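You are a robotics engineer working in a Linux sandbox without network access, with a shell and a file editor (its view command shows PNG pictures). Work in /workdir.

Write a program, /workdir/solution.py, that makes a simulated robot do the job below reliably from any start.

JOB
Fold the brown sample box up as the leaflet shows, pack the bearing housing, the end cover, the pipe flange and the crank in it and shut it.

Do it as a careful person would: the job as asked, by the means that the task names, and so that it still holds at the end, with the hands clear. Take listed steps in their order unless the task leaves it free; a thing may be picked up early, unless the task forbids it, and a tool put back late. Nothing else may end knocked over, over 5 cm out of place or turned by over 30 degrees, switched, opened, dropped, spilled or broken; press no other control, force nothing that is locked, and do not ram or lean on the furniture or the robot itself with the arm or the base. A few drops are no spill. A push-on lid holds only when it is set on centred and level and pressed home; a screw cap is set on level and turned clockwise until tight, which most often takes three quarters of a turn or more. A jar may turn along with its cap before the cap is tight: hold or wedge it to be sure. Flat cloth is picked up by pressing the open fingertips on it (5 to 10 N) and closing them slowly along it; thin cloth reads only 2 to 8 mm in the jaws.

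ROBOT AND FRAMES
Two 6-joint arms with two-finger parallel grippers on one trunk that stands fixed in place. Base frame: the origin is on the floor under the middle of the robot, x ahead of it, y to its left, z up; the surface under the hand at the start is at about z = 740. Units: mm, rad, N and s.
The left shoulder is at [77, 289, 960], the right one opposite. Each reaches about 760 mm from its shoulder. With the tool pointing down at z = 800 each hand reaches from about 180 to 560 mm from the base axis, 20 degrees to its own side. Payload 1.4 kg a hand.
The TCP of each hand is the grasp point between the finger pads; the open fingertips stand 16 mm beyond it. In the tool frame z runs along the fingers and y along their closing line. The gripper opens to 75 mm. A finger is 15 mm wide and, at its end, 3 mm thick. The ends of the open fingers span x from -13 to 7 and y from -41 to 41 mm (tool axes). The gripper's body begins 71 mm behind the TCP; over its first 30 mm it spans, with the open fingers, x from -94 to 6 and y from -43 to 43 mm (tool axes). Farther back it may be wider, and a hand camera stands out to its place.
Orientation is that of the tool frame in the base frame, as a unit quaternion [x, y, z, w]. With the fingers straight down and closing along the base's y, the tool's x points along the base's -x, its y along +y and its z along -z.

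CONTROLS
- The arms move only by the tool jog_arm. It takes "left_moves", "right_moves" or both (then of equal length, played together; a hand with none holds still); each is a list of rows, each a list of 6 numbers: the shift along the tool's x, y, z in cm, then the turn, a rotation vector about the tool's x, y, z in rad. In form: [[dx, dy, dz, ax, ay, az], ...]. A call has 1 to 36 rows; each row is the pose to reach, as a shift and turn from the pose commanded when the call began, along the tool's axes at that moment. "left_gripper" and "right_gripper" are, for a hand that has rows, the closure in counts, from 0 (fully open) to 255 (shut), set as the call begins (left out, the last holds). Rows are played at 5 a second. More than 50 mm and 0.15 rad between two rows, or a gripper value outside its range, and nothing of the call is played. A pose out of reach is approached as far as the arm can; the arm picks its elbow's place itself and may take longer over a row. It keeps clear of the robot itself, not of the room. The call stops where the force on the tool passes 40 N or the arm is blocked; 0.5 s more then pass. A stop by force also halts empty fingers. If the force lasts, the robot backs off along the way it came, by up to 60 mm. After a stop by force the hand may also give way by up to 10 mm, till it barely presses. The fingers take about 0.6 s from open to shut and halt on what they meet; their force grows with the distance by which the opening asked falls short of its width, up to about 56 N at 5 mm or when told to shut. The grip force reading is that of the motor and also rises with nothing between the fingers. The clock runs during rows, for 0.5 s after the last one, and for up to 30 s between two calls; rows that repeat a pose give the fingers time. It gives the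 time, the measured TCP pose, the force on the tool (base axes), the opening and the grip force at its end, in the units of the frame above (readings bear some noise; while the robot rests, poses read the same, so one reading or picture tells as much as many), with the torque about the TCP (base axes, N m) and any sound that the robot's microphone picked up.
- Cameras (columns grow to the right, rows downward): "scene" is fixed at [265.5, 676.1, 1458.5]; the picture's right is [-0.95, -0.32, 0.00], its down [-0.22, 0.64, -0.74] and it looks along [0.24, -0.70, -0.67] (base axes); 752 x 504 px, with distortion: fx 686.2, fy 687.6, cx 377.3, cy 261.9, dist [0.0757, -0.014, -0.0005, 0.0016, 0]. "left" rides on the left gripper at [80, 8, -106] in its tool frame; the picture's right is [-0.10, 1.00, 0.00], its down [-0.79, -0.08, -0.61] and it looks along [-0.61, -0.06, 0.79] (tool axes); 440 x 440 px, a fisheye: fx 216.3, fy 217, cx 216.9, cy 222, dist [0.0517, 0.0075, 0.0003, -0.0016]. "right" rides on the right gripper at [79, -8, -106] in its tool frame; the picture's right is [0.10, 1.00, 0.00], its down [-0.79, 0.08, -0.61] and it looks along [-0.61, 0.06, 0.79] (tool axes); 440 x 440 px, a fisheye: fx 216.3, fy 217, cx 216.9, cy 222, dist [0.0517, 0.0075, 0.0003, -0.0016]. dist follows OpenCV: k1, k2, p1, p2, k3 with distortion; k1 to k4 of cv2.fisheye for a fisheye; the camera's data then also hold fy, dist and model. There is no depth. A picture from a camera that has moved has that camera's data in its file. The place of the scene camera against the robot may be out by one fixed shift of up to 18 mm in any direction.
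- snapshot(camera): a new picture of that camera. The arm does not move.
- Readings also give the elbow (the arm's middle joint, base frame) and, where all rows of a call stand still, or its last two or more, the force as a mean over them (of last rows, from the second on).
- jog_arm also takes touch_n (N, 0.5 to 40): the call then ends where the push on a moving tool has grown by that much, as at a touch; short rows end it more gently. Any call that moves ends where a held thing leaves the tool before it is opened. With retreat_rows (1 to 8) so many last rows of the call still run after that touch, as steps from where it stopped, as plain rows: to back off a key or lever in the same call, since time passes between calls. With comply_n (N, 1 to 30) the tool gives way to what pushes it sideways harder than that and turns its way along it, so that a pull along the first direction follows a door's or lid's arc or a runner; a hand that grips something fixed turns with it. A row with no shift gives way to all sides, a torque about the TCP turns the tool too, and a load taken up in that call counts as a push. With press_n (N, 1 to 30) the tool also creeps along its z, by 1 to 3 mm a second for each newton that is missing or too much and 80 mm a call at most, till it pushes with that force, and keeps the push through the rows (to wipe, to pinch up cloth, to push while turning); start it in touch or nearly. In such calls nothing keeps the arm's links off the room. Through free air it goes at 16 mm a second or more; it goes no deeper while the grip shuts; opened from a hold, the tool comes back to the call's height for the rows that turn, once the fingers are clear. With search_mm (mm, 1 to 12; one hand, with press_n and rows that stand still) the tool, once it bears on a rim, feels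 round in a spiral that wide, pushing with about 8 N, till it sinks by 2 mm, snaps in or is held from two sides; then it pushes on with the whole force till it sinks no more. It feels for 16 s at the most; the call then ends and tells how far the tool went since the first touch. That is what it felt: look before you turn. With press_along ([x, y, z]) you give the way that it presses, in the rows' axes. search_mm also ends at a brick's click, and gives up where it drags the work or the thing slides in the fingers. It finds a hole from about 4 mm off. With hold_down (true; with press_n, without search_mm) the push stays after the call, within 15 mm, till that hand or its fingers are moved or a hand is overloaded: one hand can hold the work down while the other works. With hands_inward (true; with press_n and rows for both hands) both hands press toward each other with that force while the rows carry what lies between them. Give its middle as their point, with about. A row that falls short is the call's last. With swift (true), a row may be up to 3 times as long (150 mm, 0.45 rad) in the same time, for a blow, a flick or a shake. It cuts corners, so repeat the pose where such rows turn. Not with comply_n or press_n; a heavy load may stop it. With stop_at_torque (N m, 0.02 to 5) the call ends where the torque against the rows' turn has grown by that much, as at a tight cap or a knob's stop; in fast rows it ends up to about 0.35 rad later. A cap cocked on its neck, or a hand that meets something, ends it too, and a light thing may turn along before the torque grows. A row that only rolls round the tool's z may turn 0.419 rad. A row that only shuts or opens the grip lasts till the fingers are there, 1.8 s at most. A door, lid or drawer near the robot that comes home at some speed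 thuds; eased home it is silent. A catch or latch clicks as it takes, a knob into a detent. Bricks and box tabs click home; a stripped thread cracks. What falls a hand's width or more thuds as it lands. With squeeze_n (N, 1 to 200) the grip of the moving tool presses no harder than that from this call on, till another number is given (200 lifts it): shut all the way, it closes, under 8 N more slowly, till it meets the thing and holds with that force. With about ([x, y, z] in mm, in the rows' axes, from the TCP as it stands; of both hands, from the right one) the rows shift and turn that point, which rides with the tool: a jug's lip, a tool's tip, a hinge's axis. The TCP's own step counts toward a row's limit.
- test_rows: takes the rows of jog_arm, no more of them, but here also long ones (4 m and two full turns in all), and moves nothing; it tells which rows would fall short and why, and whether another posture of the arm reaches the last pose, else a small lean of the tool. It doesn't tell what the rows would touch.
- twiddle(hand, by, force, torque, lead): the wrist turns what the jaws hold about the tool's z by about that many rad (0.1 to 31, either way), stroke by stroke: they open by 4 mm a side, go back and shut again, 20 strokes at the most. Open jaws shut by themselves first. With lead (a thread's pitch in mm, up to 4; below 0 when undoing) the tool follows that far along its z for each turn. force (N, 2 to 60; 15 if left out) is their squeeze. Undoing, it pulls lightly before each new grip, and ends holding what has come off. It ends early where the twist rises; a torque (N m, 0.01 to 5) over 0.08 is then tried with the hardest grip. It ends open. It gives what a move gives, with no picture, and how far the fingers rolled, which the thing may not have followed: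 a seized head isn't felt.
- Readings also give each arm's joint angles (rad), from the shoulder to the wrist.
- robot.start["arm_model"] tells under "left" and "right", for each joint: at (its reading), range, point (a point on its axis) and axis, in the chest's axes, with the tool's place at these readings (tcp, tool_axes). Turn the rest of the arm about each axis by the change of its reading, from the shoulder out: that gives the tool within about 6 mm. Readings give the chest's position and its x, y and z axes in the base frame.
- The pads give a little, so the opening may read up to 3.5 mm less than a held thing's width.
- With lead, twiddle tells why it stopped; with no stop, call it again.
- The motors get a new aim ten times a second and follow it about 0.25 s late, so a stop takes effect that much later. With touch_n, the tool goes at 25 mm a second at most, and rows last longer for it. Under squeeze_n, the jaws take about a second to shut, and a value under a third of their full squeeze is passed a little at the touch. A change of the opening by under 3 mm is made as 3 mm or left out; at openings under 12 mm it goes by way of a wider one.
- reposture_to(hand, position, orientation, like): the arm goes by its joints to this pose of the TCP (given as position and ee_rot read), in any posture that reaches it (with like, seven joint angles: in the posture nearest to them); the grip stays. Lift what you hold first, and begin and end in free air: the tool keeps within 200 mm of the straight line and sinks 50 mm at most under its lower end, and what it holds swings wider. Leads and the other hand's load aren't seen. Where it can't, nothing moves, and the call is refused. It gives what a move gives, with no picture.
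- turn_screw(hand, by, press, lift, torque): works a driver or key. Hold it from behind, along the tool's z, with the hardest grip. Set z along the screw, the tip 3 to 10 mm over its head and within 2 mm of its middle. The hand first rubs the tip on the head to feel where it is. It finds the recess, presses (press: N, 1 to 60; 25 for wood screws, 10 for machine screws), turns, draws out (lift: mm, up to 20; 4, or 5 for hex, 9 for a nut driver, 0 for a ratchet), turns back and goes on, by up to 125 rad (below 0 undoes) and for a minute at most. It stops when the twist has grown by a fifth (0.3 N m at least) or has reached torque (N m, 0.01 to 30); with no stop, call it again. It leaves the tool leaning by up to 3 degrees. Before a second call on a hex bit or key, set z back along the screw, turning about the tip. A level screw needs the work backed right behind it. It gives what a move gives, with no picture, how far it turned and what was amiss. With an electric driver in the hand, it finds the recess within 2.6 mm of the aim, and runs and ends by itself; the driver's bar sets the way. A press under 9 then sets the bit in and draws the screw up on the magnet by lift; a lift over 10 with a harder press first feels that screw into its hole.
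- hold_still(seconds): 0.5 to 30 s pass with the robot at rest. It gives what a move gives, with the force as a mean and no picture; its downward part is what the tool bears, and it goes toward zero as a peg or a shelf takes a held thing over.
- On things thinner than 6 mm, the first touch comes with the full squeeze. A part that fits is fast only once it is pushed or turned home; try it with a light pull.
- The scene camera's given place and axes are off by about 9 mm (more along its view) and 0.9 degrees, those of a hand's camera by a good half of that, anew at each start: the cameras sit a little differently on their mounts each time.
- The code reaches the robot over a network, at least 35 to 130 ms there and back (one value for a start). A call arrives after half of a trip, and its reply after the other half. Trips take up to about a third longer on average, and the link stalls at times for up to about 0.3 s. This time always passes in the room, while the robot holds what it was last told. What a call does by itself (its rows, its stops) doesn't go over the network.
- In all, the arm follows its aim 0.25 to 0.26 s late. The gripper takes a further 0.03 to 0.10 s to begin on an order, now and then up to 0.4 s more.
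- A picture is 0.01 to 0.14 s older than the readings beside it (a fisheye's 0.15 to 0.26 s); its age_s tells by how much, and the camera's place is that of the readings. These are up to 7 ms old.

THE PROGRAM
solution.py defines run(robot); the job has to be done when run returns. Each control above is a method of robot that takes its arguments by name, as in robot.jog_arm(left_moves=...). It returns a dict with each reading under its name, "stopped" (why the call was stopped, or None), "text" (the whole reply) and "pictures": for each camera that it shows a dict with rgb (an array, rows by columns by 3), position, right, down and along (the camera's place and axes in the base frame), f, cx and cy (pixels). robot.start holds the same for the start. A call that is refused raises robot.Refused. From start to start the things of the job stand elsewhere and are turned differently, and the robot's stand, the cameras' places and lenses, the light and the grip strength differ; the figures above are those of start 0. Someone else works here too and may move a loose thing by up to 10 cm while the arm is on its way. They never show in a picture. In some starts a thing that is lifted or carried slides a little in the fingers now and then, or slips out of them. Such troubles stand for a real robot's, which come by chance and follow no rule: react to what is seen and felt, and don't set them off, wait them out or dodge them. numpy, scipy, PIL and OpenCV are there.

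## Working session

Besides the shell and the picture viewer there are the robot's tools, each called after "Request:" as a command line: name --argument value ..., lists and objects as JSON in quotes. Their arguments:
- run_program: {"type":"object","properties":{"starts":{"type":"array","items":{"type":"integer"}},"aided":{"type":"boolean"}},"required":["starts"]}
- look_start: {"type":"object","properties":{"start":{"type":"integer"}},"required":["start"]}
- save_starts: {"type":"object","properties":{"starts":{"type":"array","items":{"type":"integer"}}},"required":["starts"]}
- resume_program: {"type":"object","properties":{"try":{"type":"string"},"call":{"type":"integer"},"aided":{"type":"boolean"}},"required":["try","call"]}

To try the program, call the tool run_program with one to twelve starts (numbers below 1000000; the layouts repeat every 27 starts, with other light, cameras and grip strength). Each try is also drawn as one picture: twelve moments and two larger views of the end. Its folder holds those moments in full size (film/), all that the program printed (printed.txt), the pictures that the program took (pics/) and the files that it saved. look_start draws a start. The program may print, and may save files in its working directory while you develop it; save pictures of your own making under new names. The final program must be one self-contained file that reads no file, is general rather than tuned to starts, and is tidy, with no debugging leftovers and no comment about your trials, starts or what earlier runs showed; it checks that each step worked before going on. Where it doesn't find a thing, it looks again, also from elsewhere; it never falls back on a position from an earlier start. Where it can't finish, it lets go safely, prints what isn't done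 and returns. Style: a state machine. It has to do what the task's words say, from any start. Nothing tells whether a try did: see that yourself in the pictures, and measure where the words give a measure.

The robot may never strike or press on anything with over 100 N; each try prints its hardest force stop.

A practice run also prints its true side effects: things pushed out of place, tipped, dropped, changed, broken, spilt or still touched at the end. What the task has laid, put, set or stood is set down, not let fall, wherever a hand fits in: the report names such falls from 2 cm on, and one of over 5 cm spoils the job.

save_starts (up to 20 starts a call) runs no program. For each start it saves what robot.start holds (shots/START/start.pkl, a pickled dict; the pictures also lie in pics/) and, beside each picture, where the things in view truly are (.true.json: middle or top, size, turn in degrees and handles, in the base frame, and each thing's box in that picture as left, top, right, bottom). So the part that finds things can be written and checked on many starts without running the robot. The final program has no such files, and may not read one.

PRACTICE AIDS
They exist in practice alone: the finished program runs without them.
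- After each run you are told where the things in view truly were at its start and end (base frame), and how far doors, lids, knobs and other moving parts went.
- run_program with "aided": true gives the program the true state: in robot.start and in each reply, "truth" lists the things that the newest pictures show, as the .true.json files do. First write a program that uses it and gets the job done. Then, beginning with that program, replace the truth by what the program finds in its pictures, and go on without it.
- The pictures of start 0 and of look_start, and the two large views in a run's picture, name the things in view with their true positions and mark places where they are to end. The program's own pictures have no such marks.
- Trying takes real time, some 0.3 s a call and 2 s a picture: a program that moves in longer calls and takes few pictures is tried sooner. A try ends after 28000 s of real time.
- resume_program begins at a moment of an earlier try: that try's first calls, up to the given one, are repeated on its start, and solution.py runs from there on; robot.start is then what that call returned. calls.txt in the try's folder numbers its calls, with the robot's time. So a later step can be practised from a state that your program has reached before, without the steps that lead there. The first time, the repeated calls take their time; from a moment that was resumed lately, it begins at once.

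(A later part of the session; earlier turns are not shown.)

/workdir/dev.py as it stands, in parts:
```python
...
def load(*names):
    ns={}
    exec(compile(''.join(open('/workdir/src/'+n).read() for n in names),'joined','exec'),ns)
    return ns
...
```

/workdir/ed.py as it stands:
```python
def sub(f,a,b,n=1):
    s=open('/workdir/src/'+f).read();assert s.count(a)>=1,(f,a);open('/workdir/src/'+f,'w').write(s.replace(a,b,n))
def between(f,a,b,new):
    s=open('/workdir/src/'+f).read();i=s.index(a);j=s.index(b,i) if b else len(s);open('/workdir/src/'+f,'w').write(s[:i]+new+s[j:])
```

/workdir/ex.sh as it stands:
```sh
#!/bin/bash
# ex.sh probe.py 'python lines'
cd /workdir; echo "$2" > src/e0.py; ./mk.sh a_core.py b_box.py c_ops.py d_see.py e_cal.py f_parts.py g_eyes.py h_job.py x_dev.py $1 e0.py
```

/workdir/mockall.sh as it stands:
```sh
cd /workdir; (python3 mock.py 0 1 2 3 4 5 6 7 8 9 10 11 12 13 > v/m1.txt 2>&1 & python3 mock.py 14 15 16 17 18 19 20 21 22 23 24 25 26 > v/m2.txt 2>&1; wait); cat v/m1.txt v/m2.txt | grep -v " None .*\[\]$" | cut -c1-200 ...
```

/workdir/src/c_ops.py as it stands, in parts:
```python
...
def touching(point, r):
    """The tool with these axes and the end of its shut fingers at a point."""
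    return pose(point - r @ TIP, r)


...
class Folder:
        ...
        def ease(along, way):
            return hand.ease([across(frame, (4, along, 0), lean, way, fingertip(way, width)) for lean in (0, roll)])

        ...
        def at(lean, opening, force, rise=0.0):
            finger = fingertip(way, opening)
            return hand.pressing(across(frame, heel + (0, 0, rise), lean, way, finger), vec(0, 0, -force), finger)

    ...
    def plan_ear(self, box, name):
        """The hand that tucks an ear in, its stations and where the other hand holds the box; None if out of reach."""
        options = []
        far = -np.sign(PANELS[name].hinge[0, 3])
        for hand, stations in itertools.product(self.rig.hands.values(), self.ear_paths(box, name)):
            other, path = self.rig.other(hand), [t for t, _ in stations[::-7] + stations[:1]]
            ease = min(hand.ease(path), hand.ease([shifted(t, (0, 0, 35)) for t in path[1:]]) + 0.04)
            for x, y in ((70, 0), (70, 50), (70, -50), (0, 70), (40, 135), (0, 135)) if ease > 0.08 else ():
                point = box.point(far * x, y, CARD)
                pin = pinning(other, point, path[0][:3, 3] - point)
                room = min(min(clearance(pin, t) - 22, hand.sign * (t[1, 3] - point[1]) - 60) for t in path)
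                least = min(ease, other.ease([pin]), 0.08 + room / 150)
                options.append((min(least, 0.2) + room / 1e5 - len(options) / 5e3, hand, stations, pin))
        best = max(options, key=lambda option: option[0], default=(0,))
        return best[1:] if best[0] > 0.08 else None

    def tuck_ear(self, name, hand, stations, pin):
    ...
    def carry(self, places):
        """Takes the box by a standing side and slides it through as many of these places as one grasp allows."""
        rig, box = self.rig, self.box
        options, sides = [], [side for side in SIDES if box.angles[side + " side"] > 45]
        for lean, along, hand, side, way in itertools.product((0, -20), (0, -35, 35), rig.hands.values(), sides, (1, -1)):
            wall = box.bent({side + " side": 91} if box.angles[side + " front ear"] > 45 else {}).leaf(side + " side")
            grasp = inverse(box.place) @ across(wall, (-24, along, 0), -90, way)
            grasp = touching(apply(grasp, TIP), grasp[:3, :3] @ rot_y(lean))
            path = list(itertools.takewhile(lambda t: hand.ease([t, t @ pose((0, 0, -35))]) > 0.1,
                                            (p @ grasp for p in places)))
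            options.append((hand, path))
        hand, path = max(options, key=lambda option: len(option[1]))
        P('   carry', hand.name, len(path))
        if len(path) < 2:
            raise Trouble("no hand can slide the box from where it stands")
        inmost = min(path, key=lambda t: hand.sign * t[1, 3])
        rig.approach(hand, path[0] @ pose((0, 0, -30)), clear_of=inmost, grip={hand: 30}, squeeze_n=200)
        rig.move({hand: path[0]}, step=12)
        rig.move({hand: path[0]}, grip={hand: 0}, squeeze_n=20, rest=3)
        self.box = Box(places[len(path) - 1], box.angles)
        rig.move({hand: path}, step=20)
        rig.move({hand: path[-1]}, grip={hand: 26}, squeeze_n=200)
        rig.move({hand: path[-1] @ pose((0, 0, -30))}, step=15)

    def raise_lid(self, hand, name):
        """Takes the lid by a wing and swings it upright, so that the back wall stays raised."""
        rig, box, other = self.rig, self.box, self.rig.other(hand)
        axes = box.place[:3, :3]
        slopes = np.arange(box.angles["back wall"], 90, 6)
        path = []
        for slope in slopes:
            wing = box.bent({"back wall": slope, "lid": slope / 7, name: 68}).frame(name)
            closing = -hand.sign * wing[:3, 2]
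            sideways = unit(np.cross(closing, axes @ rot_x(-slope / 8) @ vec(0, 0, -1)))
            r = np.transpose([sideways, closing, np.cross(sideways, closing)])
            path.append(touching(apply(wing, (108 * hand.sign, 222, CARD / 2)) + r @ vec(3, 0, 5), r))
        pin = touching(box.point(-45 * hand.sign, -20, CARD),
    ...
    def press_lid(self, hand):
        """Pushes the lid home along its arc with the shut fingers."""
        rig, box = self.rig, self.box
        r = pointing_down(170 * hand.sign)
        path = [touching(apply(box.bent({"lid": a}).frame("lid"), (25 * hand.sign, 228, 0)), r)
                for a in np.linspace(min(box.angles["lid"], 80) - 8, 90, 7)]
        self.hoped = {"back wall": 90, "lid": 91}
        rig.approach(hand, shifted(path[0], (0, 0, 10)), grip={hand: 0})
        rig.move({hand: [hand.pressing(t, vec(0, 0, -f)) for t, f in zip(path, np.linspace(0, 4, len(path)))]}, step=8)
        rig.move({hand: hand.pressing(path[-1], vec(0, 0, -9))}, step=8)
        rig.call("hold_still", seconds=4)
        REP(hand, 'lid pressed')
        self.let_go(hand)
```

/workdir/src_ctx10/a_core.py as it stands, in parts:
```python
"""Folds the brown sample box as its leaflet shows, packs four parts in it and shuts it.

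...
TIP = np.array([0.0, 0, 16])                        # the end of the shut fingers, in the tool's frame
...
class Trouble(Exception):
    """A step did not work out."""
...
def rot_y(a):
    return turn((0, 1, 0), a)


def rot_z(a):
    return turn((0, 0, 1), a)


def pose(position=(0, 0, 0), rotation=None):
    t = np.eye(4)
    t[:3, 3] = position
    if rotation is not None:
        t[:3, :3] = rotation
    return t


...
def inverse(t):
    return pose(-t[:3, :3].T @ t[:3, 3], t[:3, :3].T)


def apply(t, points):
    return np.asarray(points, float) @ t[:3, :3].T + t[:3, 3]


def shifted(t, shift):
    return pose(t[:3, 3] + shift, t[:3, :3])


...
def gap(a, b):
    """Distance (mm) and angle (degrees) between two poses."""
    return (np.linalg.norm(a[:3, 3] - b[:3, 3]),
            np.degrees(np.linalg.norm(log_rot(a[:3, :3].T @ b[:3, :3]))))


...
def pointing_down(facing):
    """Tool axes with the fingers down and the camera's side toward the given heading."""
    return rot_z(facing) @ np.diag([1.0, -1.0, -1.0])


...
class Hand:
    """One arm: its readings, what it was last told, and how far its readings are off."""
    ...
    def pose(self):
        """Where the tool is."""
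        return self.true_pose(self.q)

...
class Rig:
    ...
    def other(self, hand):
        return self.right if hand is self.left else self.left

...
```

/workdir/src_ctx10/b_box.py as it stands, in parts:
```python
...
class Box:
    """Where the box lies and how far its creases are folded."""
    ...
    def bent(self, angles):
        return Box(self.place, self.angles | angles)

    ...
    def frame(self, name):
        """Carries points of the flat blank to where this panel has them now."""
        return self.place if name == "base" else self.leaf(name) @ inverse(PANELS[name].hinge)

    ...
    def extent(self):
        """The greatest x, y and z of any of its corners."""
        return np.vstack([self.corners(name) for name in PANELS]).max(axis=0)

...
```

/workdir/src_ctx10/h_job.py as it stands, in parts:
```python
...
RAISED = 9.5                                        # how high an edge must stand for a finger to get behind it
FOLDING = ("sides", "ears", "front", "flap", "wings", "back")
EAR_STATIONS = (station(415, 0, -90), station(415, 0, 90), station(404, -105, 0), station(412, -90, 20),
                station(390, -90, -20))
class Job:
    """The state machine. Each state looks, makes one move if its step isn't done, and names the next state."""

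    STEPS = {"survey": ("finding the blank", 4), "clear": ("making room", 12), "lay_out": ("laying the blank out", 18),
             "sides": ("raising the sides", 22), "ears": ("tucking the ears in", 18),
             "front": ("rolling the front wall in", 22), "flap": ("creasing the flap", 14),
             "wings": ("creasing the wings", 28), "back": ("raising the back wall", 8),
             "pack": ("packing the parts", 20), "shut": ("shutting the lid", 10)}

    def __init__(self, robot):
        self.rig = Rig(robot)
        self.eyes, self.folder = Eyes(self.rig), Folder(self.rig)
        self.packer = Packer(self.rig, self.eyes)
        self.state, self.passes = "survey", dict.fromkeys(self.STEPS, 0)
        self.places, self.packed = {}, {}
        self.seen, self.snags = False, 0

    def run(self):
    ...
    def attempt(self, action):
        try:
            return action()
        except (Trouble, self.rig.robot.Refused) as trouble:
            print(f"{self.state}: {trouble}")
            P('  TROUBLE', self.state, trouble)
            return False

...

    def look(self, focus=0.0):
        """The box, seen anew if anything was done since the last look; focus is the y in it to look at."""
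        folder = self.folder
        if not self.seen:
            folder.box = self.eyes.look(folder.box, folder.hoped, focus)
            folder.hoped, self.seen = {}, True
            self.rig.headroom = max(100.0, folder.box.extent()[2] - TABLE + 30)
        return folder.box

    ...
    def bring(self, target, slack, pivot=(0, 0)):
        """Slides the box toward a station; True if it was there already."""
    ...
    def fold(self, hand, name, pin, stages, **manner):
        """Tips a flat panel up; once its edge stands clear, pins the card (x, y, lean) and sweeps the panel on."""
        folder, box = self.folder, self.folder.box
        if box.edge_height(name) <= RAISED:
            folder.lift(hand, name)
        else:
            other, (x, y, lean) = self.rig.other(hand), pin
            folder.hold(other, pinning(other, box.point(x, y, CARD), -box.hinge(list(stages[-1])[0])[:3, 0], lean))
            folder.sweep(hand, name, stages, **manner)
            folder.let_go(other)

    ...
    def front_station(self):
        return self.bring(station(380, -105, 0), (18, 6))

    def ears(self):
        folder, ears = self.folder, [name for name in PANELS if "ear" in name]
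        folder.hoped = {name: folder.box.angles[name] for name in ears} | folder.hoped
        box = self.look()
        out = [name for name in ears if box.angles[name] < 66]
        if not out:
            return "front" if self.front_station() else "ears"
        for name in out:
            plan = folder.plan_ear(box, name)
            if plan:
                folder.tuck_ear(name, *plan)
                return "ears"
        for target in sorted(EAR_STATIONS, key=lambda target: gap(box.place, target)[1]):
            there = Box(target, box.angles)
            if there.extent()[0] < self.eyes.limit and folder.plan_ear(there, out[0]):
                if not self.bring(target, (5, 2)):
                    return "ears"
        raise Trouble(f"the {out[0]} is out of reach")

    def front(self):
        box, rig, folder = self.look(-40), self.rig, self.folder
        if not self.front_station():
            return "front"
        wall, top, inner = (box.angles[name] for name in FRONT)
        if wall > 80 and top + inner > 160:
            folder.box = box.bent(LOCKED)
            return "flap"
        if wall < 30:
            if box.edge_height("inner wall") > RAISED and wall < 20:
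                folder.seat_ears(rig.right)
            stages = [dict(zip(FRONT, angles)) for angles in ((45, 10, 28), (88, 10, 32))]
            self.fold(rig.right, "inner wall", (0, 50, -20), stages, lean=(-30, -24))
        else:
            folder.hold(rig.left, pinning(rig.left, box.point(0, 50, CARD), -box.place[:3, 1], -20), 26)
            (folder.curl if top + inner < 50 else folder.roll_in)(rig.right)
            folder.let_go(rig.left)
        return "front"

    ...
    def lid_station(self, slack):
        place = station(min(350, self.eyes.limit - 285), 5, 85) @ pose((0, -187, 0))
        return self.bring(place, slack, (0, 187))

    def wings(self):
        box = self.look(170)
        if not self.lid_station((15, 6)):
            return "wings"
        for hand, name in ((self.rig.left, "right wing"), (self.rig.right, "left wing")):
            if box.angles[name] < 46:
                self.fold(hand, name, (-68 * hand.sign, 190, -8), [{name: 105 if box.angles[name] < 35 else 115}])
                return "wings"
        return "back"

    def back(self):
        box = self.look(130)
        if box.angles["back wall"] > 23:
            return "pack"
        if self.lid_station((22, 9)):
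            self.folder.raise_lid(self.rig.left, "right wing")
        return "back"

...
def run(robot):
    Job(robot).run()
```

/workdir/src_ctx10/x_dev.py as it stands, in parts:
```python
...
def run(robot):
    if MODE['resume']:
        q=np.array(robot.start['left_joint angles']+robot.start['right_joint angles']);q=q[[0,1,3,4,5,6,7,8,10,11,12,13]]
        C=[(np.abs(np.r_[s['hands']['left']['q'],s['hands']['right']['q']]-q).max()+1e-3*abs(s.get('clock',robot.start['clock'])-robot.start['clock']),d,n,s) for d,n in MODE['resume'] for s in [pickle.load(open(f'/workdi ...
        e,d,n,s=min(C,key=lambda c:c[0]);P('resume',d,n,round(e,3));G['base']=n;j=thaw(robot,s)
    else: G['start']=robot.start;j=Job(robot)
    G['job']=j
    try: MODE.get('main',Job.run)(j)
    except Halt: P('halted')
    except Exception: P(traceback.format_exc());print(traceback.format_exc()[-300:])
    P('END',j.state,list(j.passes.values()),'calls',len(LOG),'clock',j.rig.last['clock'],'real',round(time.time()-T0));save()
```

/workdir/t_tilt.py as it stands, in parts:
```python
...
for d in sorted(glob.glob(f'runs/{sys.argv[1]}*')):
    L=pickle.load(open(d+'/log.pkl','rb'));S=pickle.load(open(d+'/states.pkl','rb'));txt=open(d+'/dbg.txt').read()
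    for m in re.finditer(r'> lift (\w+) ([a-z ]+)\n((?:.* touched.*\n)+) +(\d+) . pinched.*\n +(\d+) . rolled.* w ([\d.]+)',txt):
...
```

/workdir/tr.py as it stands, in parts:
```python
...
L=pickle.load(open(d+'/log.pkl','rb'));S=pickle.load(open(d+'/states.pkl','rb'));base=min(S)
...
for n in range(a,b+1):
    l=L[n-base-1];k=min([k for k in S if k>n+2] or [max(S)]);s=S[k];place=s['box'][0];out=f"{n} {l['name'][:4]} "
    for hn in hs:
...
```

```bash
cd /workdir; for s in 51 31 43; do echo == $s; grep "true (\|^[0-9]* t=\|> tuck\|> lift\|carry" runs/069_start$s/dbg.txt | sed -n '/ears #1/,/back #1/p' | sed -E 's/.*true.* (LB[-0-9]+) (RB[-0-9]+).*/\1 \2/; s/^[0-9]+ t=[0-9]+ //; s/ +/ /g' | uniq | tr '\n' '|' | sed -E 's/(> lift [a-z ]+\|)//g; s/(wings|flap|front|ears) #[0-9]+\|//g' | cut -c1-900; echo; done; grep -n "def measure" -B2 -A62 src/d_see.py
```

```text
== 51
 > tuck_ear left back ear left|LB92 RB-43| > tuck_ear right back ear right|LB91 RB89| carry left 13|LB91 RB89| > tuck_ear left front ear left|LB91 RB72| > tuck_ear right front ear right|LB91 RB72| carry right 13|LB91 RB72| LB91 RB72| LB91 RB72|LB91 RB72|LB91 RB73|LB91 RB73| LB91 RB73| LB91 RB73|LB91 RB73| carry left 9|LB75 RB73| carry right 13|LB75 RB73| LB75 RB73| LB75 RB73| LB75 RB73| LB75 RB73| LB75 RB73|LB75 RB73| LB75 RB73| LB75 RB73| LB75 RB73| LB75 RB73| LB75 RB73| LB75 RB73| LB75 RB73| LB75 RB73| LB75 RB73| LB75 RB73|LB75 RB73|back #1|

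== 31
 > tuck_ear left back ear left|LB86 RB-42| > tuck_ear right front ear right|LB69 RB-42| > tuck_ear right back ear right|LB69 RB87| carry left 13|LB69 RB87| > tuck_ear left front ear left|LB69 RB87| carry right 13|LB69 RB87| LB69 RB86| LB69 RB86|LB69 RB86|LB69 RB86|LB69 RB86|LB69 RB86| LB69 RB86|LB69 RB86| carry left 9|LB69 RB86| carry right 13|LB69 RB86| LB69 RB86| LB69 RB86|LB69 RB86| LB69 RB86| LB69 RB86|LB69 RB86|back #1|

== 43
 > tuck_ear left back ear left|LB89 RB-39| > tuck_ear right back ear right|LB89 RB91| carry left 13|LB89 RB91| > tuck_ear left front ear left|LB89 RB74| > tuck_ear right front ear right|LB89 RB74| carry right 13|LB88 RB74| LB88 RB74| LB88 RB74|LB88 RB74|LB88 RB74|LB88 RB74|LB88 RB74| LB88 RB74| LB88 RB74|LB88 RB74| carry left 9|LB88 RB74| carry right 13|LB88 RB74| LB88 RB74| LB88 RB74|LB88 RB74| LB88 RB74| LB88 RB74|LB88 RB74|back #1|

244-
245-
246:def measure(box, hoped, views, wide):
247-    """The box in these views, and the share of its edges that fit. A wide search also finds it far from its place."""
248-    guesses = [box.bent(hoped), box] if hoped else [box]
249-    rough = locate(guesses[0], views, *((range(-90, 91, 6), 300) if wide else (range(-8, 9, 4), 60)))
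250-    placed = []
251-    for guess in guesses + [rough]:
252-        for view in views:
253-            view.settle()
254-        placed.append((*align(guess, views, {}, WOBBLE, (10, 6, 4)), [view.camera for view in views]))
255-    best, _, cameras = max(placed, key=lambda entry: entry[1])
256-    for view, camera in zip(views, cameras):
257-        view.camera = camera
258-    shading, scanned = Shading(best, views), []
259-    most = {name: max(angle + (8 if "ear" in name else 20), 45, box.angles[name]) for name, angle in hoped.items()}
260-    for guess in guesses:
261-        guess = Box(best.place, guess.angles)
262-        for name in hoped:
263-            guess = shading.scan(guess, name, np.arange(-60 if "ear" in name else 0, most[name], 5))
264-        for name in hoped:
265-            guess = shading.scan(guess, name, np.minimum(guess.angles[name] + np.arange(-10, 11, 2), most[name]))
266-        scanned.append(guess)
267-    best = min(scanned, key=shading.cost)
268-    doubts = {name: 3.0 for name in ("left side", "right side") if best.angles[name]} | dict.fromkeys(hoped, 8.0)
269-    return align(best, views, doubts, WOBBLE, (5, 4, 3, 3))
270-
271-
272-def free_depth(views):
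273-    """The x at which something white, such as the leaflet, begins beyond the box."""
274-    white, seen = np.zeros_like(MAP_X), np.zeros_like(MAP_X)
275-    lane = (np.abs(MAP_Y) < 280) & (MAP_X > 480)
276-    for view in views:
277-        valid, light = view.mapped(view.valid) > 0.99, view.mapped(view.light)
278-        table = valid & (view.mapped(view.card) < 0.5) & (np.abs(MAP_Y) < 400) & (np.abs(MAP_X - 450) < 110)
279-        if table.sum() > 500:
280-            white += valid & (light > np.median(light[table]) + 0.4) & (view.mapped(view.card) < 0.5)
281-            seen += valid
282-    solid = ndimage.binary_opening(lane & (white > 0.6 * seen) & (seen > 1), np.ones((15, 5)))
283-    return float(MAP_X[solid].min(initial=800))
```

```bash
cd /workdir; for d in runs/069*; do grep "true (\|> tuck\|facing\|carry" $d/dbg.txt | sed -n '/tuck/,$p' | python3 -c "
import sys,re
prev=None;op=''
for l in sys.stdin:
    if 'tuck' in l: op+=' '+' '.join(l.split()[2:])
    elif 'facing' in l: op+=' pin'+l[l.index('['):].strip().replace(' ','')
    elif 'carry' in l: op+=' '+l.strip()
    else:
        a={k:int(v) for k,v in re.findall(r'(LF|RF|LB|RB)(-?\d+)',l)}
        if prev:
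            for k in a:
                if k in prev and prev[k]>60 and abs(a[k]-prev[k])>3 and op: print('${d:14}',k,prev[k],a[k],op)
        prev=a;op=''
"; done; grep -h facing runs/069*/dbg.txt | sed -E 's/.*\[(.*)\]/\1/' | awk '{printf "%d,%d\n",($1<0?-$1:$1)+0.5,$2+($2<0?-0.5:0.5)}' | sort | uniq -c
```

```text
31 LB 86 69  right front ear right pin[-70.50.2.8]
43 RB 91 74  left front ear left pin[70.50.2.8]
51 RB 89 72  left front ear left pin[70.50.2.8]
51 LB 91 75  carry left 9
      2 40,135
     35 70,0
      3 70,50
```

```bash
cd /workdir; grep -n -B3 -A6 "carry left 9" runs/069_start51/dbg.txt | cut -c1-120 | grep -v measure; n=$(grep -B4 "carry left 9" runs/069_start51/dbg.txt | grep " t=" | cut -d' ' -f1); python3 - <<E
from dev import *
ns=load('a_core.py','b_box.py');globals().update({k:v for k,v in ns.items() if not k.startswith('__')})
d='runs/069_start51';L=pickle.load(open(d+'/log.pkl','rb'));S=pickle.load(open(d+'/states.pkl','rb'))
ks=sorted(k for k in S if k>=$n)[:3];print(ks)
for n in range(ks[0]+3,ks[1]+4):
    l=L[n-1];s=S[ks[1]];out=f"{n} {l['name'][:4]} "
    T={t['name'].replace('brown sample box','').strip():t for t in l['r'].get('truth',[])}
    for hn in ('left',):
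        h=Hand(hn,s['start']);h.__dict__.update(s['hands'][hn]);h.q=l['q'][hn]
        if '' in T:
            pl=pose((*T['']['centre'][:2],740),rot_z(T['']['yaw']));out+=f"{apply(inverse(pl)@h.pose,TIP).round()} z{(inverse(pl)@h.pose)[:3,2].round(2)} {T['']['centre']} {T['']['yaw']} w{l['r'].get('left_gripper_width')}"
    print(out,[round(T[k]['now']) for k in('left back ear','left side') if k in T])
E
```

```text
208-    seen (384,-101,-2.2) LS89 RS90 LF90 RF90 LB91 RB70 F89 T80 I99 FL104
209-    true (383,-100,-1.6) LS92 RS90 LF90 RF90 LB91 RB73 F89 T82 I97 FL102
210-499 t=857 wings #1
211:   carry left 9
212-505 t=873 wings #2
214-    seen (526,-79,54.4) LS91 RS90 LF90 RF90 LB91 RB70 F89 T80 I99 FL104
215-    true (526,-78,54.7) LS92 RS90 LF90 RF90 LB75 RB73 F89 T82 I97 FL102
216-    OFF {'LB': 16} [0.9 0.3]
217-   carry right 13
[499, 505, 515]
502 jog_ [-96.  30.  25.] z[-0.02 -0.34 -0.94] [385.0, -94.0, 742.0] -2.0 w2.5 [91, 92]
503 jog_ [-98.  50.  17.] z[-0.01 -0.31 -0.95] [527.0, -76.0, 751.0] 56.0 w2.5 [91, 92]
504 jog_ [-100.   44.   24.] z[-0.02 -0.34 -0.94] [527.0, -75.0, 742.0] 56.0 w25.4 [91, 92]
505 jog_ [-100.   49.   50.] z[-0.02 -0.34 -0.94] [525.0, -74.0, 741.0] 55.0 w25.4 [76, 92]
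506 jog_ [139. 274. 171.] z[ 0. -0. -1.] [526.0, -72.0, 742.0] 55.0 w0.0 [75, 92]
507 hold [139. 274. 171.] z[ 0.01 -0.   -1.  ] [526.0, -72.0, 742.0] 55.0 w0.0 [75, 92]
508 snap [139. 274. 171.] z[ 0.01 -0.   -1.  ] [526.0, -72.0, 742.0] 55.0 wNone [75, 92]
```

```bash
cd /workdir; for s in 29 43; do grep -B4 -A9 "isn't in the fingers" runs/069_start$s/dbg.txt | grep -v "measure\|seen\|true (" | cut -c1-150; done; cat src/f_parts.py | head -60; sed -n 1,73p src/g_eyes.py; sed -n 102,135p src/g_eyes.py
```

```text
    metal [1.0, 1.0]
    metal [1.0, 1.0]
   grasp pipe flange 0.0
  TROUBLE pack the pipe flange isn't in the fingers
619 t=1041 pack #6
    metal [1.0, 0.98]
    metal [1.0, 1.0]
    metal [1.0, 1.0]
   grasp pipe flange 24.8
   grasp end cover 30.8
100 t=164 clear #3
   grasp crank 0.0
  TROUBLE clear the crank isn't in the fingers
110 t=183 clear #4
   grasp crank 24.5
125 t=208 clear #5
125 t=208 lay_out #1
   drag 13 [array([418.1,  -9.6]), array([ 476.3, -169.3])]


# ---------------------------------------------------------------- seeing the parts

PLATE, BOSS = 7.5, 22.0                             # heights of a part's plate and of its boss
GRAIN, PATCH = 1.25, 34                             # a likeness's cell, and half its side in cells


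def circle(radius, centre=(0, 0), count=20):
    angles = np.linspace(0, 360, count, endpoint=False)
    return np.c_[cosd(angles), sind(angles)] * radius + centre


class Part:
    """A plate with bolt holes and a round boss; period is the turn after which it looks the same."""

    def __init__(self, name, outline, holes, boss, diameter, bore, period):
        self.name, self.outline, self.holes = name, np.array(outline, float), np.array(holes, float)
        self.boss, self.diameter, self.bore, self.period = vec(boss, 0, 0), diameter, bore, period

    def likeness(self, yaw, slant):
        """Its shading on the plane of its plate, where each mm of height shows shifted by slant."""
        image, r = np.zeros((4 * PATCH + 2, 4 * PATCH + 2), np.float32), rot_z(yaw)[:2, :2]

        def paint(points, heights, shade):
            points = np.vstack([points @ r.T + slant * (z - PLATE) for z in heights])
            cv2.fillConvexPoly(image, cv2.convexHull(np.int32((points / GRAIN + PATCH + 0.25) * 16)), shade, shift=3)

        paint(self.outline, (0, PLATE), -0.45)
        paint(self.outline, (PLATE,), 0.68)
        for hole in self.holes:
            paint(circle(2.2, hole), (PLATE,), -0.1)
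        paint(circle(self.diameter / 2, self.boss[:2]), (PLATE, BOSS), 0.35)
        paint(circle(self.diameter / 2, self.boss[:2]), (BOSS,), 1.0)
        if self.bore:
            paint(circle(self.bore / 2, self.boss[:2]), (BOSS,), 0.15)
        return detail(cv2.resize(image, None, fx=0.5, fy=0.5, interpolation=cv2.INTER_AREA), 1.25)


PARTS = (
    Part("bearing housing", circle(24), circle(20, count=3), 0, 34, 22, 120),
    Part("end cover", symmetric([(20, -22.5), (22.5, -20), (22.5, 20), (20, 22.5)]),
         symmetric([(17, -17), (17, 17)]), 0, 32, 0, 90),
    Part("pipe flange", symmetric([(3, -21.5), (32.5, -4), (32.5, 4), (3, 21.5)]),
         symmetric([(22.5, 0)]), 0, 28, 16, 180),
    Part("crank", [(-31.5, -11), (-27, -15), (31.5, -9), (31.5, 9), (-27, 15), (-31.5, 11)],
         [(23, 0)], -15, 27, 14, 360),
)


def detail(image, blur):
    return cv2.GaussianBlur(image, (0, 0), blur) - cv2.GaussianBlur(image, (0, 0), 8)


def bare_light(view):
    """The picture's brightness, with the card and the gripper painted over in the tone of the table around them."""
    card = cv2.dilate(view.card, np.ones((3, 3))) > 0.5
    bare, table = view.valid * ~card, view.valid * ~ndimage.binary_fill_holes(card)

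    def spread(image):


# ---------------------------------------------------------------- looking

WOBBLE = (1.5, 0.3)                                 # what a calibrated camera may still be off (mm, degrees)
UNCALIBRATED = (15.0, 5.0)
# Where the left hand looks over the table from: its fingertips (x, y, height) and its camera's heading.
OUTLOOKS = ((330, 170, 170, 170), (330, 340, 170, 180), (440, 250, 150, 120), (260, 240, 170, 205), (440, 300, 150, 230))


class Eyes:
    """Takes the hands' cameras to where they see a thing, and tells what they saw."""

    def __init__(self, rig):
        self.rig = rig
        self.sightings, self.touches, self.latest, self.limit = [], [], [], None

    def snap(self, *hands):
        """A view from each of these hands, once the arms have come to rest."""
        self.rig.call("hold_still", seconds=0.8)
        return [View(self.rig.call("snapshot", camera=hand.name)["pictures"][hand.name], hand) for hand in hands]

    def views(self, stances):
        """Pictures from these poses, or from as near below them as the arms get."""
        targets = {}
        for hand, stance in stances.items():
            q = hand.above(shifted(stance, (0, 0, -50)), apply(stance, TIP)[2] - TABLE)
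            if q is None:
                raise Trouble(f"the {hand.name} hand can't look from {stance[:3, 3].round()}")
            targets[hand] = hand.true_pose(q)
        self.rig.travel(targets, grip=dict.fromkeys(targets, 0), squeeze_n=200)
        return self.snap(*targets)

    def outlook(self, index):
        return self.views({hand: hand.stance(*OUTLOOKS[index]) for hand in self.rig.hands.values()})

    def find_blank(self):
        """Roughly where the flat blank lies, before the arms are calibrated."""
        for index in range(len(OUTLOOKS)):
            views, found = self.outlook(index), []
            for first in (0, 180):
                for view in views:
                    view.settle()
                rough = locate(Box(pose((420, 0, TABLE))), views, range(first, first + 180, 6), 400)
                found.append(align(rough, views, {}, UNCALIBRATED, (20, 14, 9, 6, 4, 3, 3)))
            box, share = max(found, key=lambda entry: entry[1])
            if share > 0.75:
                return box
        raise Trouble("the flat blank isn't to be seen")

    def calibrate(self, box):
        """Learns how far the arms' readings are off, by looking at the blank from many poses."""
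        rig, sightings = self.rig, []
        side = float(np.clip(box.point(0, 65)[1], -50, 50))
        for hand in rig.hands.values():
            for stance in CALIBRATION_POSES:
                target = shifted(hand.stance(*stance), (0, side, 0))
                if hand.ease([target]) > 0.05:
                    rig.approach(hand, target, clear_of=hand.stance(0, -90, 0))
                    view, = self.snap(hand)
                    seen, share = align(locate(box, [view], range(-12, 13, 4), 150), [view], {}, UNCALIBRATED,
                                        (20, 14, 9, 6, 4, 3, 3))
                    if share > 0.75:
                        sightings.append((view, inverse(seen.place) @ view.camera))
            if sum(view.hand is hand for view, _ in sightings) < 5:
                raise Trouble(f"the {hand.name} camera got too few clear views of the blank")
        place, misfit = calibrate(sightings, [])
        P('   cal', len(sightings), misfit)
        if misfit > 4:
            raise Trouble("the views of the blank disagree")
        self.sightings, self.limit = sightings, free_depth([view for view, _ in sightings])
        return Box(place)

                    return seen
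        raise Trouble("the box isn't to be made out")

    def saw_metal(self, point):
        """Whether the last look at the box showed something other than card around a point in it."""
        ring = point + np.insert(circle(9), 2, 0, axis=1)
        P('    metal', [round(float(sample(v.valid * (1 - v.card), v.project(ring)).mean()), 2) for v in self.latest])
        return any(sample(view.valid * (1 - view.card), view.project(ring)).mean() > 0.6 for view in self.latest)

    def find_parts(self, wanted):
        """Looks over the table, from more and more places, till it has seen these parts."""
        found = []
        for index in range(len(OUTLOOKS)):
            for view in self.outlook(index):
                found += spot_parts(view)
            places = {part: place for part, place in identify(found, 0.65).items() if part in wanted}
            if len(places) == len(wanted):
                break
        return places

    def close_look(self, hand, part, place):
        """Where a part is, seen from just above where it was thought to be; None if it isn't near there."""
        outward = unit((place[:3, 3] - hand.chain.shoulder) * (1, 1, 0))
        stances = [touching(place[:3, 3] - back * outward + (0, 0, 90), pointing_down(heading(-outward)) @ rot_y(-lean))
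                   for back, lean in ((-25, 0), (10, 12), (30, 18), (60, 30), (100, 35), (150, 35))]
        stances += [touching(place[:3, 3] + (beyond, 0, 90), pointing_down(facing * hand.sign))
                    for beyond in (0, 40, 80, 120) for facing in (180, 135, 225, 100, 260)]
        stance = next((s for s in stances if hand.ease([s]) > 0.08 and clear_of_leaflet(s, self.limit)), None)
        if stance is None:
            raise Trouble(f"the {part.name} is out of reach")
        self.rig.approach(hand, stance, grip={hand: 0}, squeeze_n=200)
        found = spot_parts(*self.snap(hand))
        there = [entry for entry in found if gap(entry[2], place)[0] < 25]
        return (identify(there, 0.45) | identify(found, 0.62)).get(part)
```

```bash
cd /workdir; cat > /tmp/e.py <<'E'
from ed import *
sub('c_ops.py','((70, 0), (70, 50), (70, -50), (0, 70), (40, 135), (0, 135))','((70, 0), (70, 20), (70, -20), (0, 70), (40, 135), (0, 135))')
sub('c_ops.py','itertools.product((0, -20), (0, -35, 35), rig.hands','itertools.product((0, -20), (0, -22, 22), rig.hands')
sub('c_ops.py','slopes = np.arange(box.angles["back wall"], 90, 6)','slopes = np.linspace(box.angles["back wall"], 84, 15)')
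between('c_ops.py','''        r = pointing_down(170 * hand.sign)
        path = [touching(''','''        self.hoped = {"back wall": 90, "lid": 91}''','''        arc = [apply(box.bent({"lid": angle}).frame("lid"), (45 * hand.sign, 228, 0))
               for angle in np.linspace(min(box.angles["lid"], 80) - 8, 90, 7)]
        paths = ([touching(point, pointing_down(facing * hand.sign) @ rot_y(-lean)) for point in arc]
                 for lean in (0, 15) for facing in (170, 140, 110))
        path = max(paths, key=lambda path: min(hand.ease([shifted(path[0], (0, 0, 15)), path[-1]]), 0.12))
''')
between('h_job.py','''    def ears(self):''','''    def front(self):''','''    def ears_in(self, ears):
        """Tucks one of these ears in, or slides the box to where that can be done; True if all were in."""
        folder = self.folder
        if not self.seen:
            folder.hoped = {name: folder.box.angles[name] for name in ears} | folder.hoped
        box = self.look()
        out = [name for name in ears if box.angles[name] < (77 if "back" in name else 66)]
        if not out:
            return True
        for name in out:
            plan = folder.plan_ear(box, name)
            if plan:
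                folder.tuck_ear(name, *plan)
                return False
        for target in sorted(EAR_STATIONS, key=lambda target: gap(box.place, target)[1]):
            there = Box(target, box.angles)
            if there.extent()[0] < self.eyes.limit and folder.plan_ear(there, out[0]):
                if not self.bring(target, (5, 2)):
                    return False
        raise Trouble(f"the {out[0]} is out of reach")

    def ears(self):
        return "front" if self.ears_in(EARS) and self.front_station() else "ears"

''')
sub('h_job.py','''FOLDING = (''','''EARS = ("left front ear", "left back ear", "right front ear", "right back ear")
FOLDING = (''')
E
PYTHONPATH=/workdir python3 /tmp/e.py; python3 - <<'E'
import pickle,glob
for d,n in (('069_start43',(100,111)),('069_start29',(605,620))):
    L=pickle.load(open(f'/workdir/runs/{d}/log.pkl','rb'));nm='crank' if '43' in d else 'pipe flange';prev=None
    for i in range(*n):
        t=[x['centre'] for x in L[i]['r'].get('truth',[]) if x['name']==nm]
        if t and t!=prev: print(d,i+1,L[i]['name'],t);prev=t
E
python3 -c "
from dev import *
ns=load('a_core.py','b_box.py');print(list(ns['PANELS']))"
```

```text
069_start43 101 jog_arm [[682.0, -233.0, 751.0]]
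069_start43 104 jog_arm [[654.0, -266.0, 752.0]]
069_start43 105 jog_arm [[644.0, -281.0, 751.0]]
069_start29 606 jog_arm [[398.0, -441.0, 752.0]]
069_start29 613 jog_arm [[418.0, -427.0, 752.0]]
069_start29 614 jog_arm [[456.0, -401.0, 752.0]]
['base', 'left side', 'left front ear', 'left back ear', 'front wall', 'wall top', 'inner wall', 'back wall', 'lid', 'left wing', 'flap', 'right side', 'right front ear', 'right back ear', 'right wing']
```

```bash
cd /workdir; cat > /tmp/e.py <<'E'
from ed import *
sub('h_job.py','''        folder = self.folder
        if not self.seen:
            folder.hoped = {name: folder.box.angles[name] for name in ears} | folder.hoped
        box = self.look()
        out =''','''        folder, box = self.folder, self.folder.box
        out =''')
sub('h_job.py','''    def look(self, focus=0.0):
        """The box, seen anew if anything was done since the last look; focus is the y in it to look at."""
        folder = self.folder
        if not self.seen:
            folder.box = self.eyes.look(folder.box, folder.hoped, focus)
''','''    def look(self, focus=0.0, loose=()):
        """The box, seen anew if anything was done since the last look.

        focus is the y in it to look at; loose names panels that may have been brushed in passing."""
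        folder = self.folder
        if not self.seen:
            hoped = {name: folder.box.angles[name] for name in loose} | folder.hoped
            folder.box = self.eyes.look(folder.box, hoped, focus)
''')
sub('h_job.py','''        return "front" if self.ears_in(EARS) and''','''        self.look(0, EARS)
        return "front" if self.ears_in(EARS) and''')
sub('h_job.py','''EARS = ("left front ear", "left back ear", "right front ear", "right back ear")
''','''EARS = ("left front ear", "left back ear", "right front ear", "right back ear")
BACK_EARS = EARS[1::2]
''')
sub('h_job.py','box = self.look(170)','box = self.look(170, BACK_EARS)')
sub('h_job.py','''        if self.lid_station((22, 9)):
''','''        if (self.passes["back"] > 5 or self.ears_in(BACK_EARS)) and self.lid_station((22, 9)):
''')
sub('h_job.py','"raising the back wall", 8','"raising the back wall", 12')
sub('h_job.py','''            print(f"{self.state}: {trouble}")
''','''            if str(trouble) != self.complaint:
                print(f"{self.state}: {trouble}")
            self.complaint = str(trouble)
''')
sub('h_job.py','self.seen, self.snags = False, 0','self.seen, self.snags, self.complaint = False, 0, ""')
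E
PYTHONPATH=/workdir python3 /tmp/e.py
cat > src/e1.py <<'E'
def main(j):
    j.seen=False;j.state='wings';j.passes['wings']=0;j.passes['back']=0;j.run()
E
./ex.sh e1.py "MODE.update(resume=[('069_start51',768)],main=main,stop=lambda j:j.state=='pack')"
```

```text
(no output)
```

Request:
resume_program --try "069_start51" --call 768 --aided true

```text
start 51: the program ran to its end; ended at 1411 s after 74 calls; force stops 0; side effects: none; picture: runs/072_start51/film.png
truly, at the start (base frame, mm): brown sample box middle [413.0, 43.0, 741.0], turned -75.0 degrees; bearing housing middle [394.0, 227.0, 751.0], turned 140.0 degrees; brown sample box inside top [414.0, 43.0, 743.0], turned -75.0 degrees; end cover middle [267.0, 293.0, 751.0], turned -158.0 degrees; pipe flange middle [278.0, -162.0, 752.0], turned -170.0 degrees; crank middle [594.0, -78.0, 751.0], turned 15.0 degrees; brown sample box right front ear middle [350.0, -95.0, 741.0], turned to 0.0 degrees (shut 90.0, open 0.0); brown sample box wall top middle [298.0, 11.0, 741.0], turned to 0.0 degrees (shut 90.0, open 0.0); brown sample box front wall middle [320.0, 17.0, 741.0], turned to -0.0 degrees (shut 90.0, open 0.0); brown sample box inner wall middle [276.0, 5.0, 741.0], turned to 0.0 degrees (shut 90.0, open 0.0); brown sample box left side middle [382.0, 155.0, 741.0], turned to 0.0 degrees (shut 90.0, open 0.0); brown sample box left front ear middle [288.0, 129.0, 741.0], turned to 0.0 degrees (shut 90.0, open 0.0); brown sample box right side middle [444.0, -69.0, 741.0], turned to 0.0 degrees (shut 90.0, open 0.0); brown sample box left back ear middle [474.0, 180.0, 741.0], turned to 0.0 degrees (shut 90.0, open 0.0); brown sample box right back ear middle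 [536.0, -43.0, 741.0], turned to 0.0 degrees (shut 90.0, open 0.0); brown sample box back wall middle [506.0, 68.0, 741.0], turned to -0.0 degrees (shut 90.0, open 0.0)
truly, at the end (base frame, mm): brown sample box middle [537.0, -8.0, 741.0], turned 86.0 degrees; bearing housing middle [382.0, 393.0, 751.0], turned -139.0 degrees; brown sample box inside top [535.0, -8.0, 743.0], turned 86.0 degrees; end cover middle [483.0, 394.0, 751.0], turned -83.0 degrees; pipe flange middle [387.0, -379.0, 752.0], turned -94.0 degrees; crank middle [481.0, -382.0, 751.0], turned 1.0 degrees; brown sample box right lid wing middle [382.0, 104.0, 816.0], turned to 53.4 degrees (shut 90.0, open 0.0); brown sample box left lid wing middle [367.0, -96.0, 817.0], turned to 57.3 degrees (shut 90.0, open 0.0); brown sample box left back ear middle [459.0, -77.0, 760.0], turned to 91.4 degrees (shut 90.0, open 0.0); brown sample box lid flap middle [323.0, 8.0, 857.0], turned to 99.1 degrees (shut 90.0, open 0.0); brown sample box right back ear middle [469.0, 71.0, 761.0], turned to 88.8 degrees (shut 90.0, open 0.0); brown sample box lid middle [370.0, 4.0, 805.0], turned to 0.3 degrees (shut 90.0, open 0.0); brown sample box left side middle [529.0, -104.0, 761.0], turned to 90.9 degrees (shut 90.0, open 0.0); brown sample box right side middle [544.0, 88.0, 761.0], turned to 90.3 degrees (shut 90.0, open 0.0); brown sample box back wall middle [444.0, -1.0, 753.0], turned to 34.8 degrees (shut 90.0, open 0.0); brown sample box wall top middle [610.0, -14.0, 781.0], turned to 82.0 degrees (shut 90.0, open 0.0)
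truly, parts that move: brown sample box right front ear turns from 90 (shut) to 0 (open) degrees: 0 at the start, 0 to 0 on the way, 0 at the end; brown sample box wall top turns from 90 (shut) to 0 (open) degrees: 0 at the start, 0 to 82 on the way, 82 at the end; brown sample box front wall turns from 90 (shut) to 0 (open) degrees: -0 at the start, -0 to -0 on the way, -0 at the end; brown sample box inner wall turns from 90 (shut) to 0 (open) degrees: 0 at the start, 0 to 96.9 on the way, 96.8 at the end; brown sample box left side turns from 90 (shut) to 0 (open) degrees: 0 at the start, 0 to 91.6 on the way, 90.9 at the end; brown sample box left front ear turns from 90 (shut) to 0 (open) degrees: 0 at the start, 0 to 0 on the way, 0 at the end; brown sample box right side turns from 90 (shut) to 0 (open) degrees: 0 at the start, 0 to 90.3 on the way, 90.3 at the end; brown sample box left back ear turns from 90 (shut) to 0 (open) degrees: 0 at the start, 0 to 130 on the way, 91.4 at the end
back: the right hand can't reach [516. -88. 787.]
```

```bash
cd /workdir; grep -v measure runs/072*/dbg.txt | cut -c1-130
```

```text
resume 069_start51 768 0.0
768 t=0 wings #1
    seen (537,-16,85.0) LS91 RS90 LF90 RF90 LB76 RB60 F89 T80 I99 LW56 RW51 FL104
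    true (536,-14,85.4) LS92 RS90 LF90 RF90 LB75 RB73 F89 T82 I97 LW57 RW53 FL99
    OFF {'RB': -13} [2.4 0.5]
772 t=1265 back #1
   > tuck_ear right back ear left
      facing -45.28016032233426 39.67063666961882 [-70.   20.    2.8]
      781 l follow 19/19 extra -0.9 [68.1 54.  23.4] F [ 0.3 -0.3 -0.1] w 0.0
  TROUBLE back the right hand can't reach [516. -88. 787.]
787 t=1300 back #2
    seen (537,-16,85.0) LS91 RS90 LF90 RF90 LB76 RB79 F89 T80 I99 LW56 RW51 FL104
    true (536,-14,85.4) LS92 RS89 LF90 RF90 LB75 RB89 F89 T82 I97 LW57 RW53 FL99
    OFF {'RB': -10} [2.1 0.4]
   carry right 13
797 t=1319 back #3
    seen (417,-2,89.5) LS91 RS91 LF90 RF90 LB76 RB79 F89 T80 I99 LW56 RW51 FL104
    true (418,-1,89.6) LS91 RS89 LF90 RF90 LB75 RB89 F89 T82 I97 LW57 RW53 FL99
    OFF {'RB': -10} [1.4 0. ]
   > tuck_ear left back ear right
      facing -119.7579652989243 -30.21160712136308 [70.  -0.   2.8]
      809 r follow 15/16 extra -0.9 [-64.3  56.   23. ] F [-0.  -0.5 -0.7] w 0.0
812 t=1351 back #4
    seen (417,-2,89.5) LS91 RS91 LF90 RF90 LB95 RB79 F89 T80 I99 LW56 RW51 FL104
    true (418,-1,89.8) LS91 RS89 LF90 RF90 LB92 RB89 F89 T82 I97 LW57 RW53 FL99
    OFF {'RB': -10} [1.9 0.3]
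   carry left 13
822 t=1372 back #5
    seen (537,-16,85.0) LS92 RS91 LF90 RF90 LB95 RB79 F89 T80 I99 LW56 RW51 FL104
    true (538,-14,85.4) LS91 RS90 LF90 RF90 LB91 RB89 F89 T82 I97 LW57 RW53 FL99
    OFF {'RB': -10} [1.9 0.4]
   > raise_lid left right wing
      832 l gripped [ 95.8 224.8  13.4] F [-0.2  0.2 -1.4] w 2.8
      834 l pulled [101.8  67.1 141.4] F [ 0.1 -1.1 -1. ] w 3.6
      835 l lowered [ 96.5 175.4 101.9] F [-0.5  0.5 -0.2] w 2.8
838 t=1406 back #6
    seen (538,-18,85.0) LS92 RS92 LF90 RF90 LB95 RB79 F89 T80 I99 B35 LW56 RW51 FL104
    true (537,-15,85.5) LS91 RS90 LF90 RF90 LB91 RB89 F89 T82 I97 B35 LW57 RW53 FL99
    OFF {'RB': -10} [3.4 0.5]
halted
END pack [1, 5, 2, 8, 7, 6, 4, 1, 6, 1, 0] calls 74 clock 1410.8 real 428
```

```bash
cd /workdir; cat > /tmp/e.py <<'E'
from ed import *
sub('c_ops.py','least = min(ease, other.ease([pin]), 0.08 + room / 150)','least = min(ease, other.ease([pin]), other.ease([shifted(pin, (0, 0, 50))]) + 0.04, 0.08 + room / 150)')
E
PYTHONPATH=/workdir python3 /tmp/e.py; ./all.sh "pass"; ./mockall.sh
```

```text
0 None [1, 5, 3, 7, 7, 6, 4, 10, 2, 6, 3] 560 966 ['  TROUBLE flap there is no table under the flap', '  TROUBLE front there is no table under the inner wall', '  TROUBLE sides there is no table under
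1 None [1, 3, 4, 7, 7, 6, 4, 9, 2, 6, 3] 540 941 ['  TROUBLE flap there is no table under the flap', '  TROUBLE front there is no table under the inner wall', '  TROUBLE sides there is no table under 
2 None [1, 4, 2, 7, 7, 6, 4, 10, 2, 6, 3] 545 940 ['  TROUBLE flap there is no table under the flap', '  TROUBLE front there is no table under the inner wall', '  TROUBLE sides there is no table under
3 None [1, 5, 2, 7, 7, 6, 4, 10, 2, 6, 3] 553 956 ['  TROUBLE flap there is no table under the flap', '  TROUBLE front there is no table under the inner wall', '  TROUBLE sides there is no table under
4 None [1, 5, 3, 7, 7, 6, 4, 10, 2, 6, 3] 559 976 ['  TROUBLE flap there is no table under the flap', '  TROUBLE front there is no table under the inner wall', '  TROUBLE sides there is no table under
5 None [1, 3, 2, 7, 7, 6, 4, 10, 2, 6, 3] 536 921 ['  TROUBLE flap there is no table under the flap', '  TROUBLE front there is no table under the inner wall', '  TROUBLE sides there is no table under
6 None [1, 4, 2, 7, 6, 6, 4, 10, 2, 6, 3] 537 942 ['  TROUBLE flap there is no table under the flap', '  TROUBLE front there is no table under the inner wall', '  TROUBLE sides there is no table under
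7 None [1, 5, 2, 7, 7, 6, 4, 10, 2, 6, 3] 554 957 ['  TROUBLE flap there is no table under the flap', '  TROUBLE front there is no table under the inner wall', '  TROUBLE sides there is no table under
mock done
```

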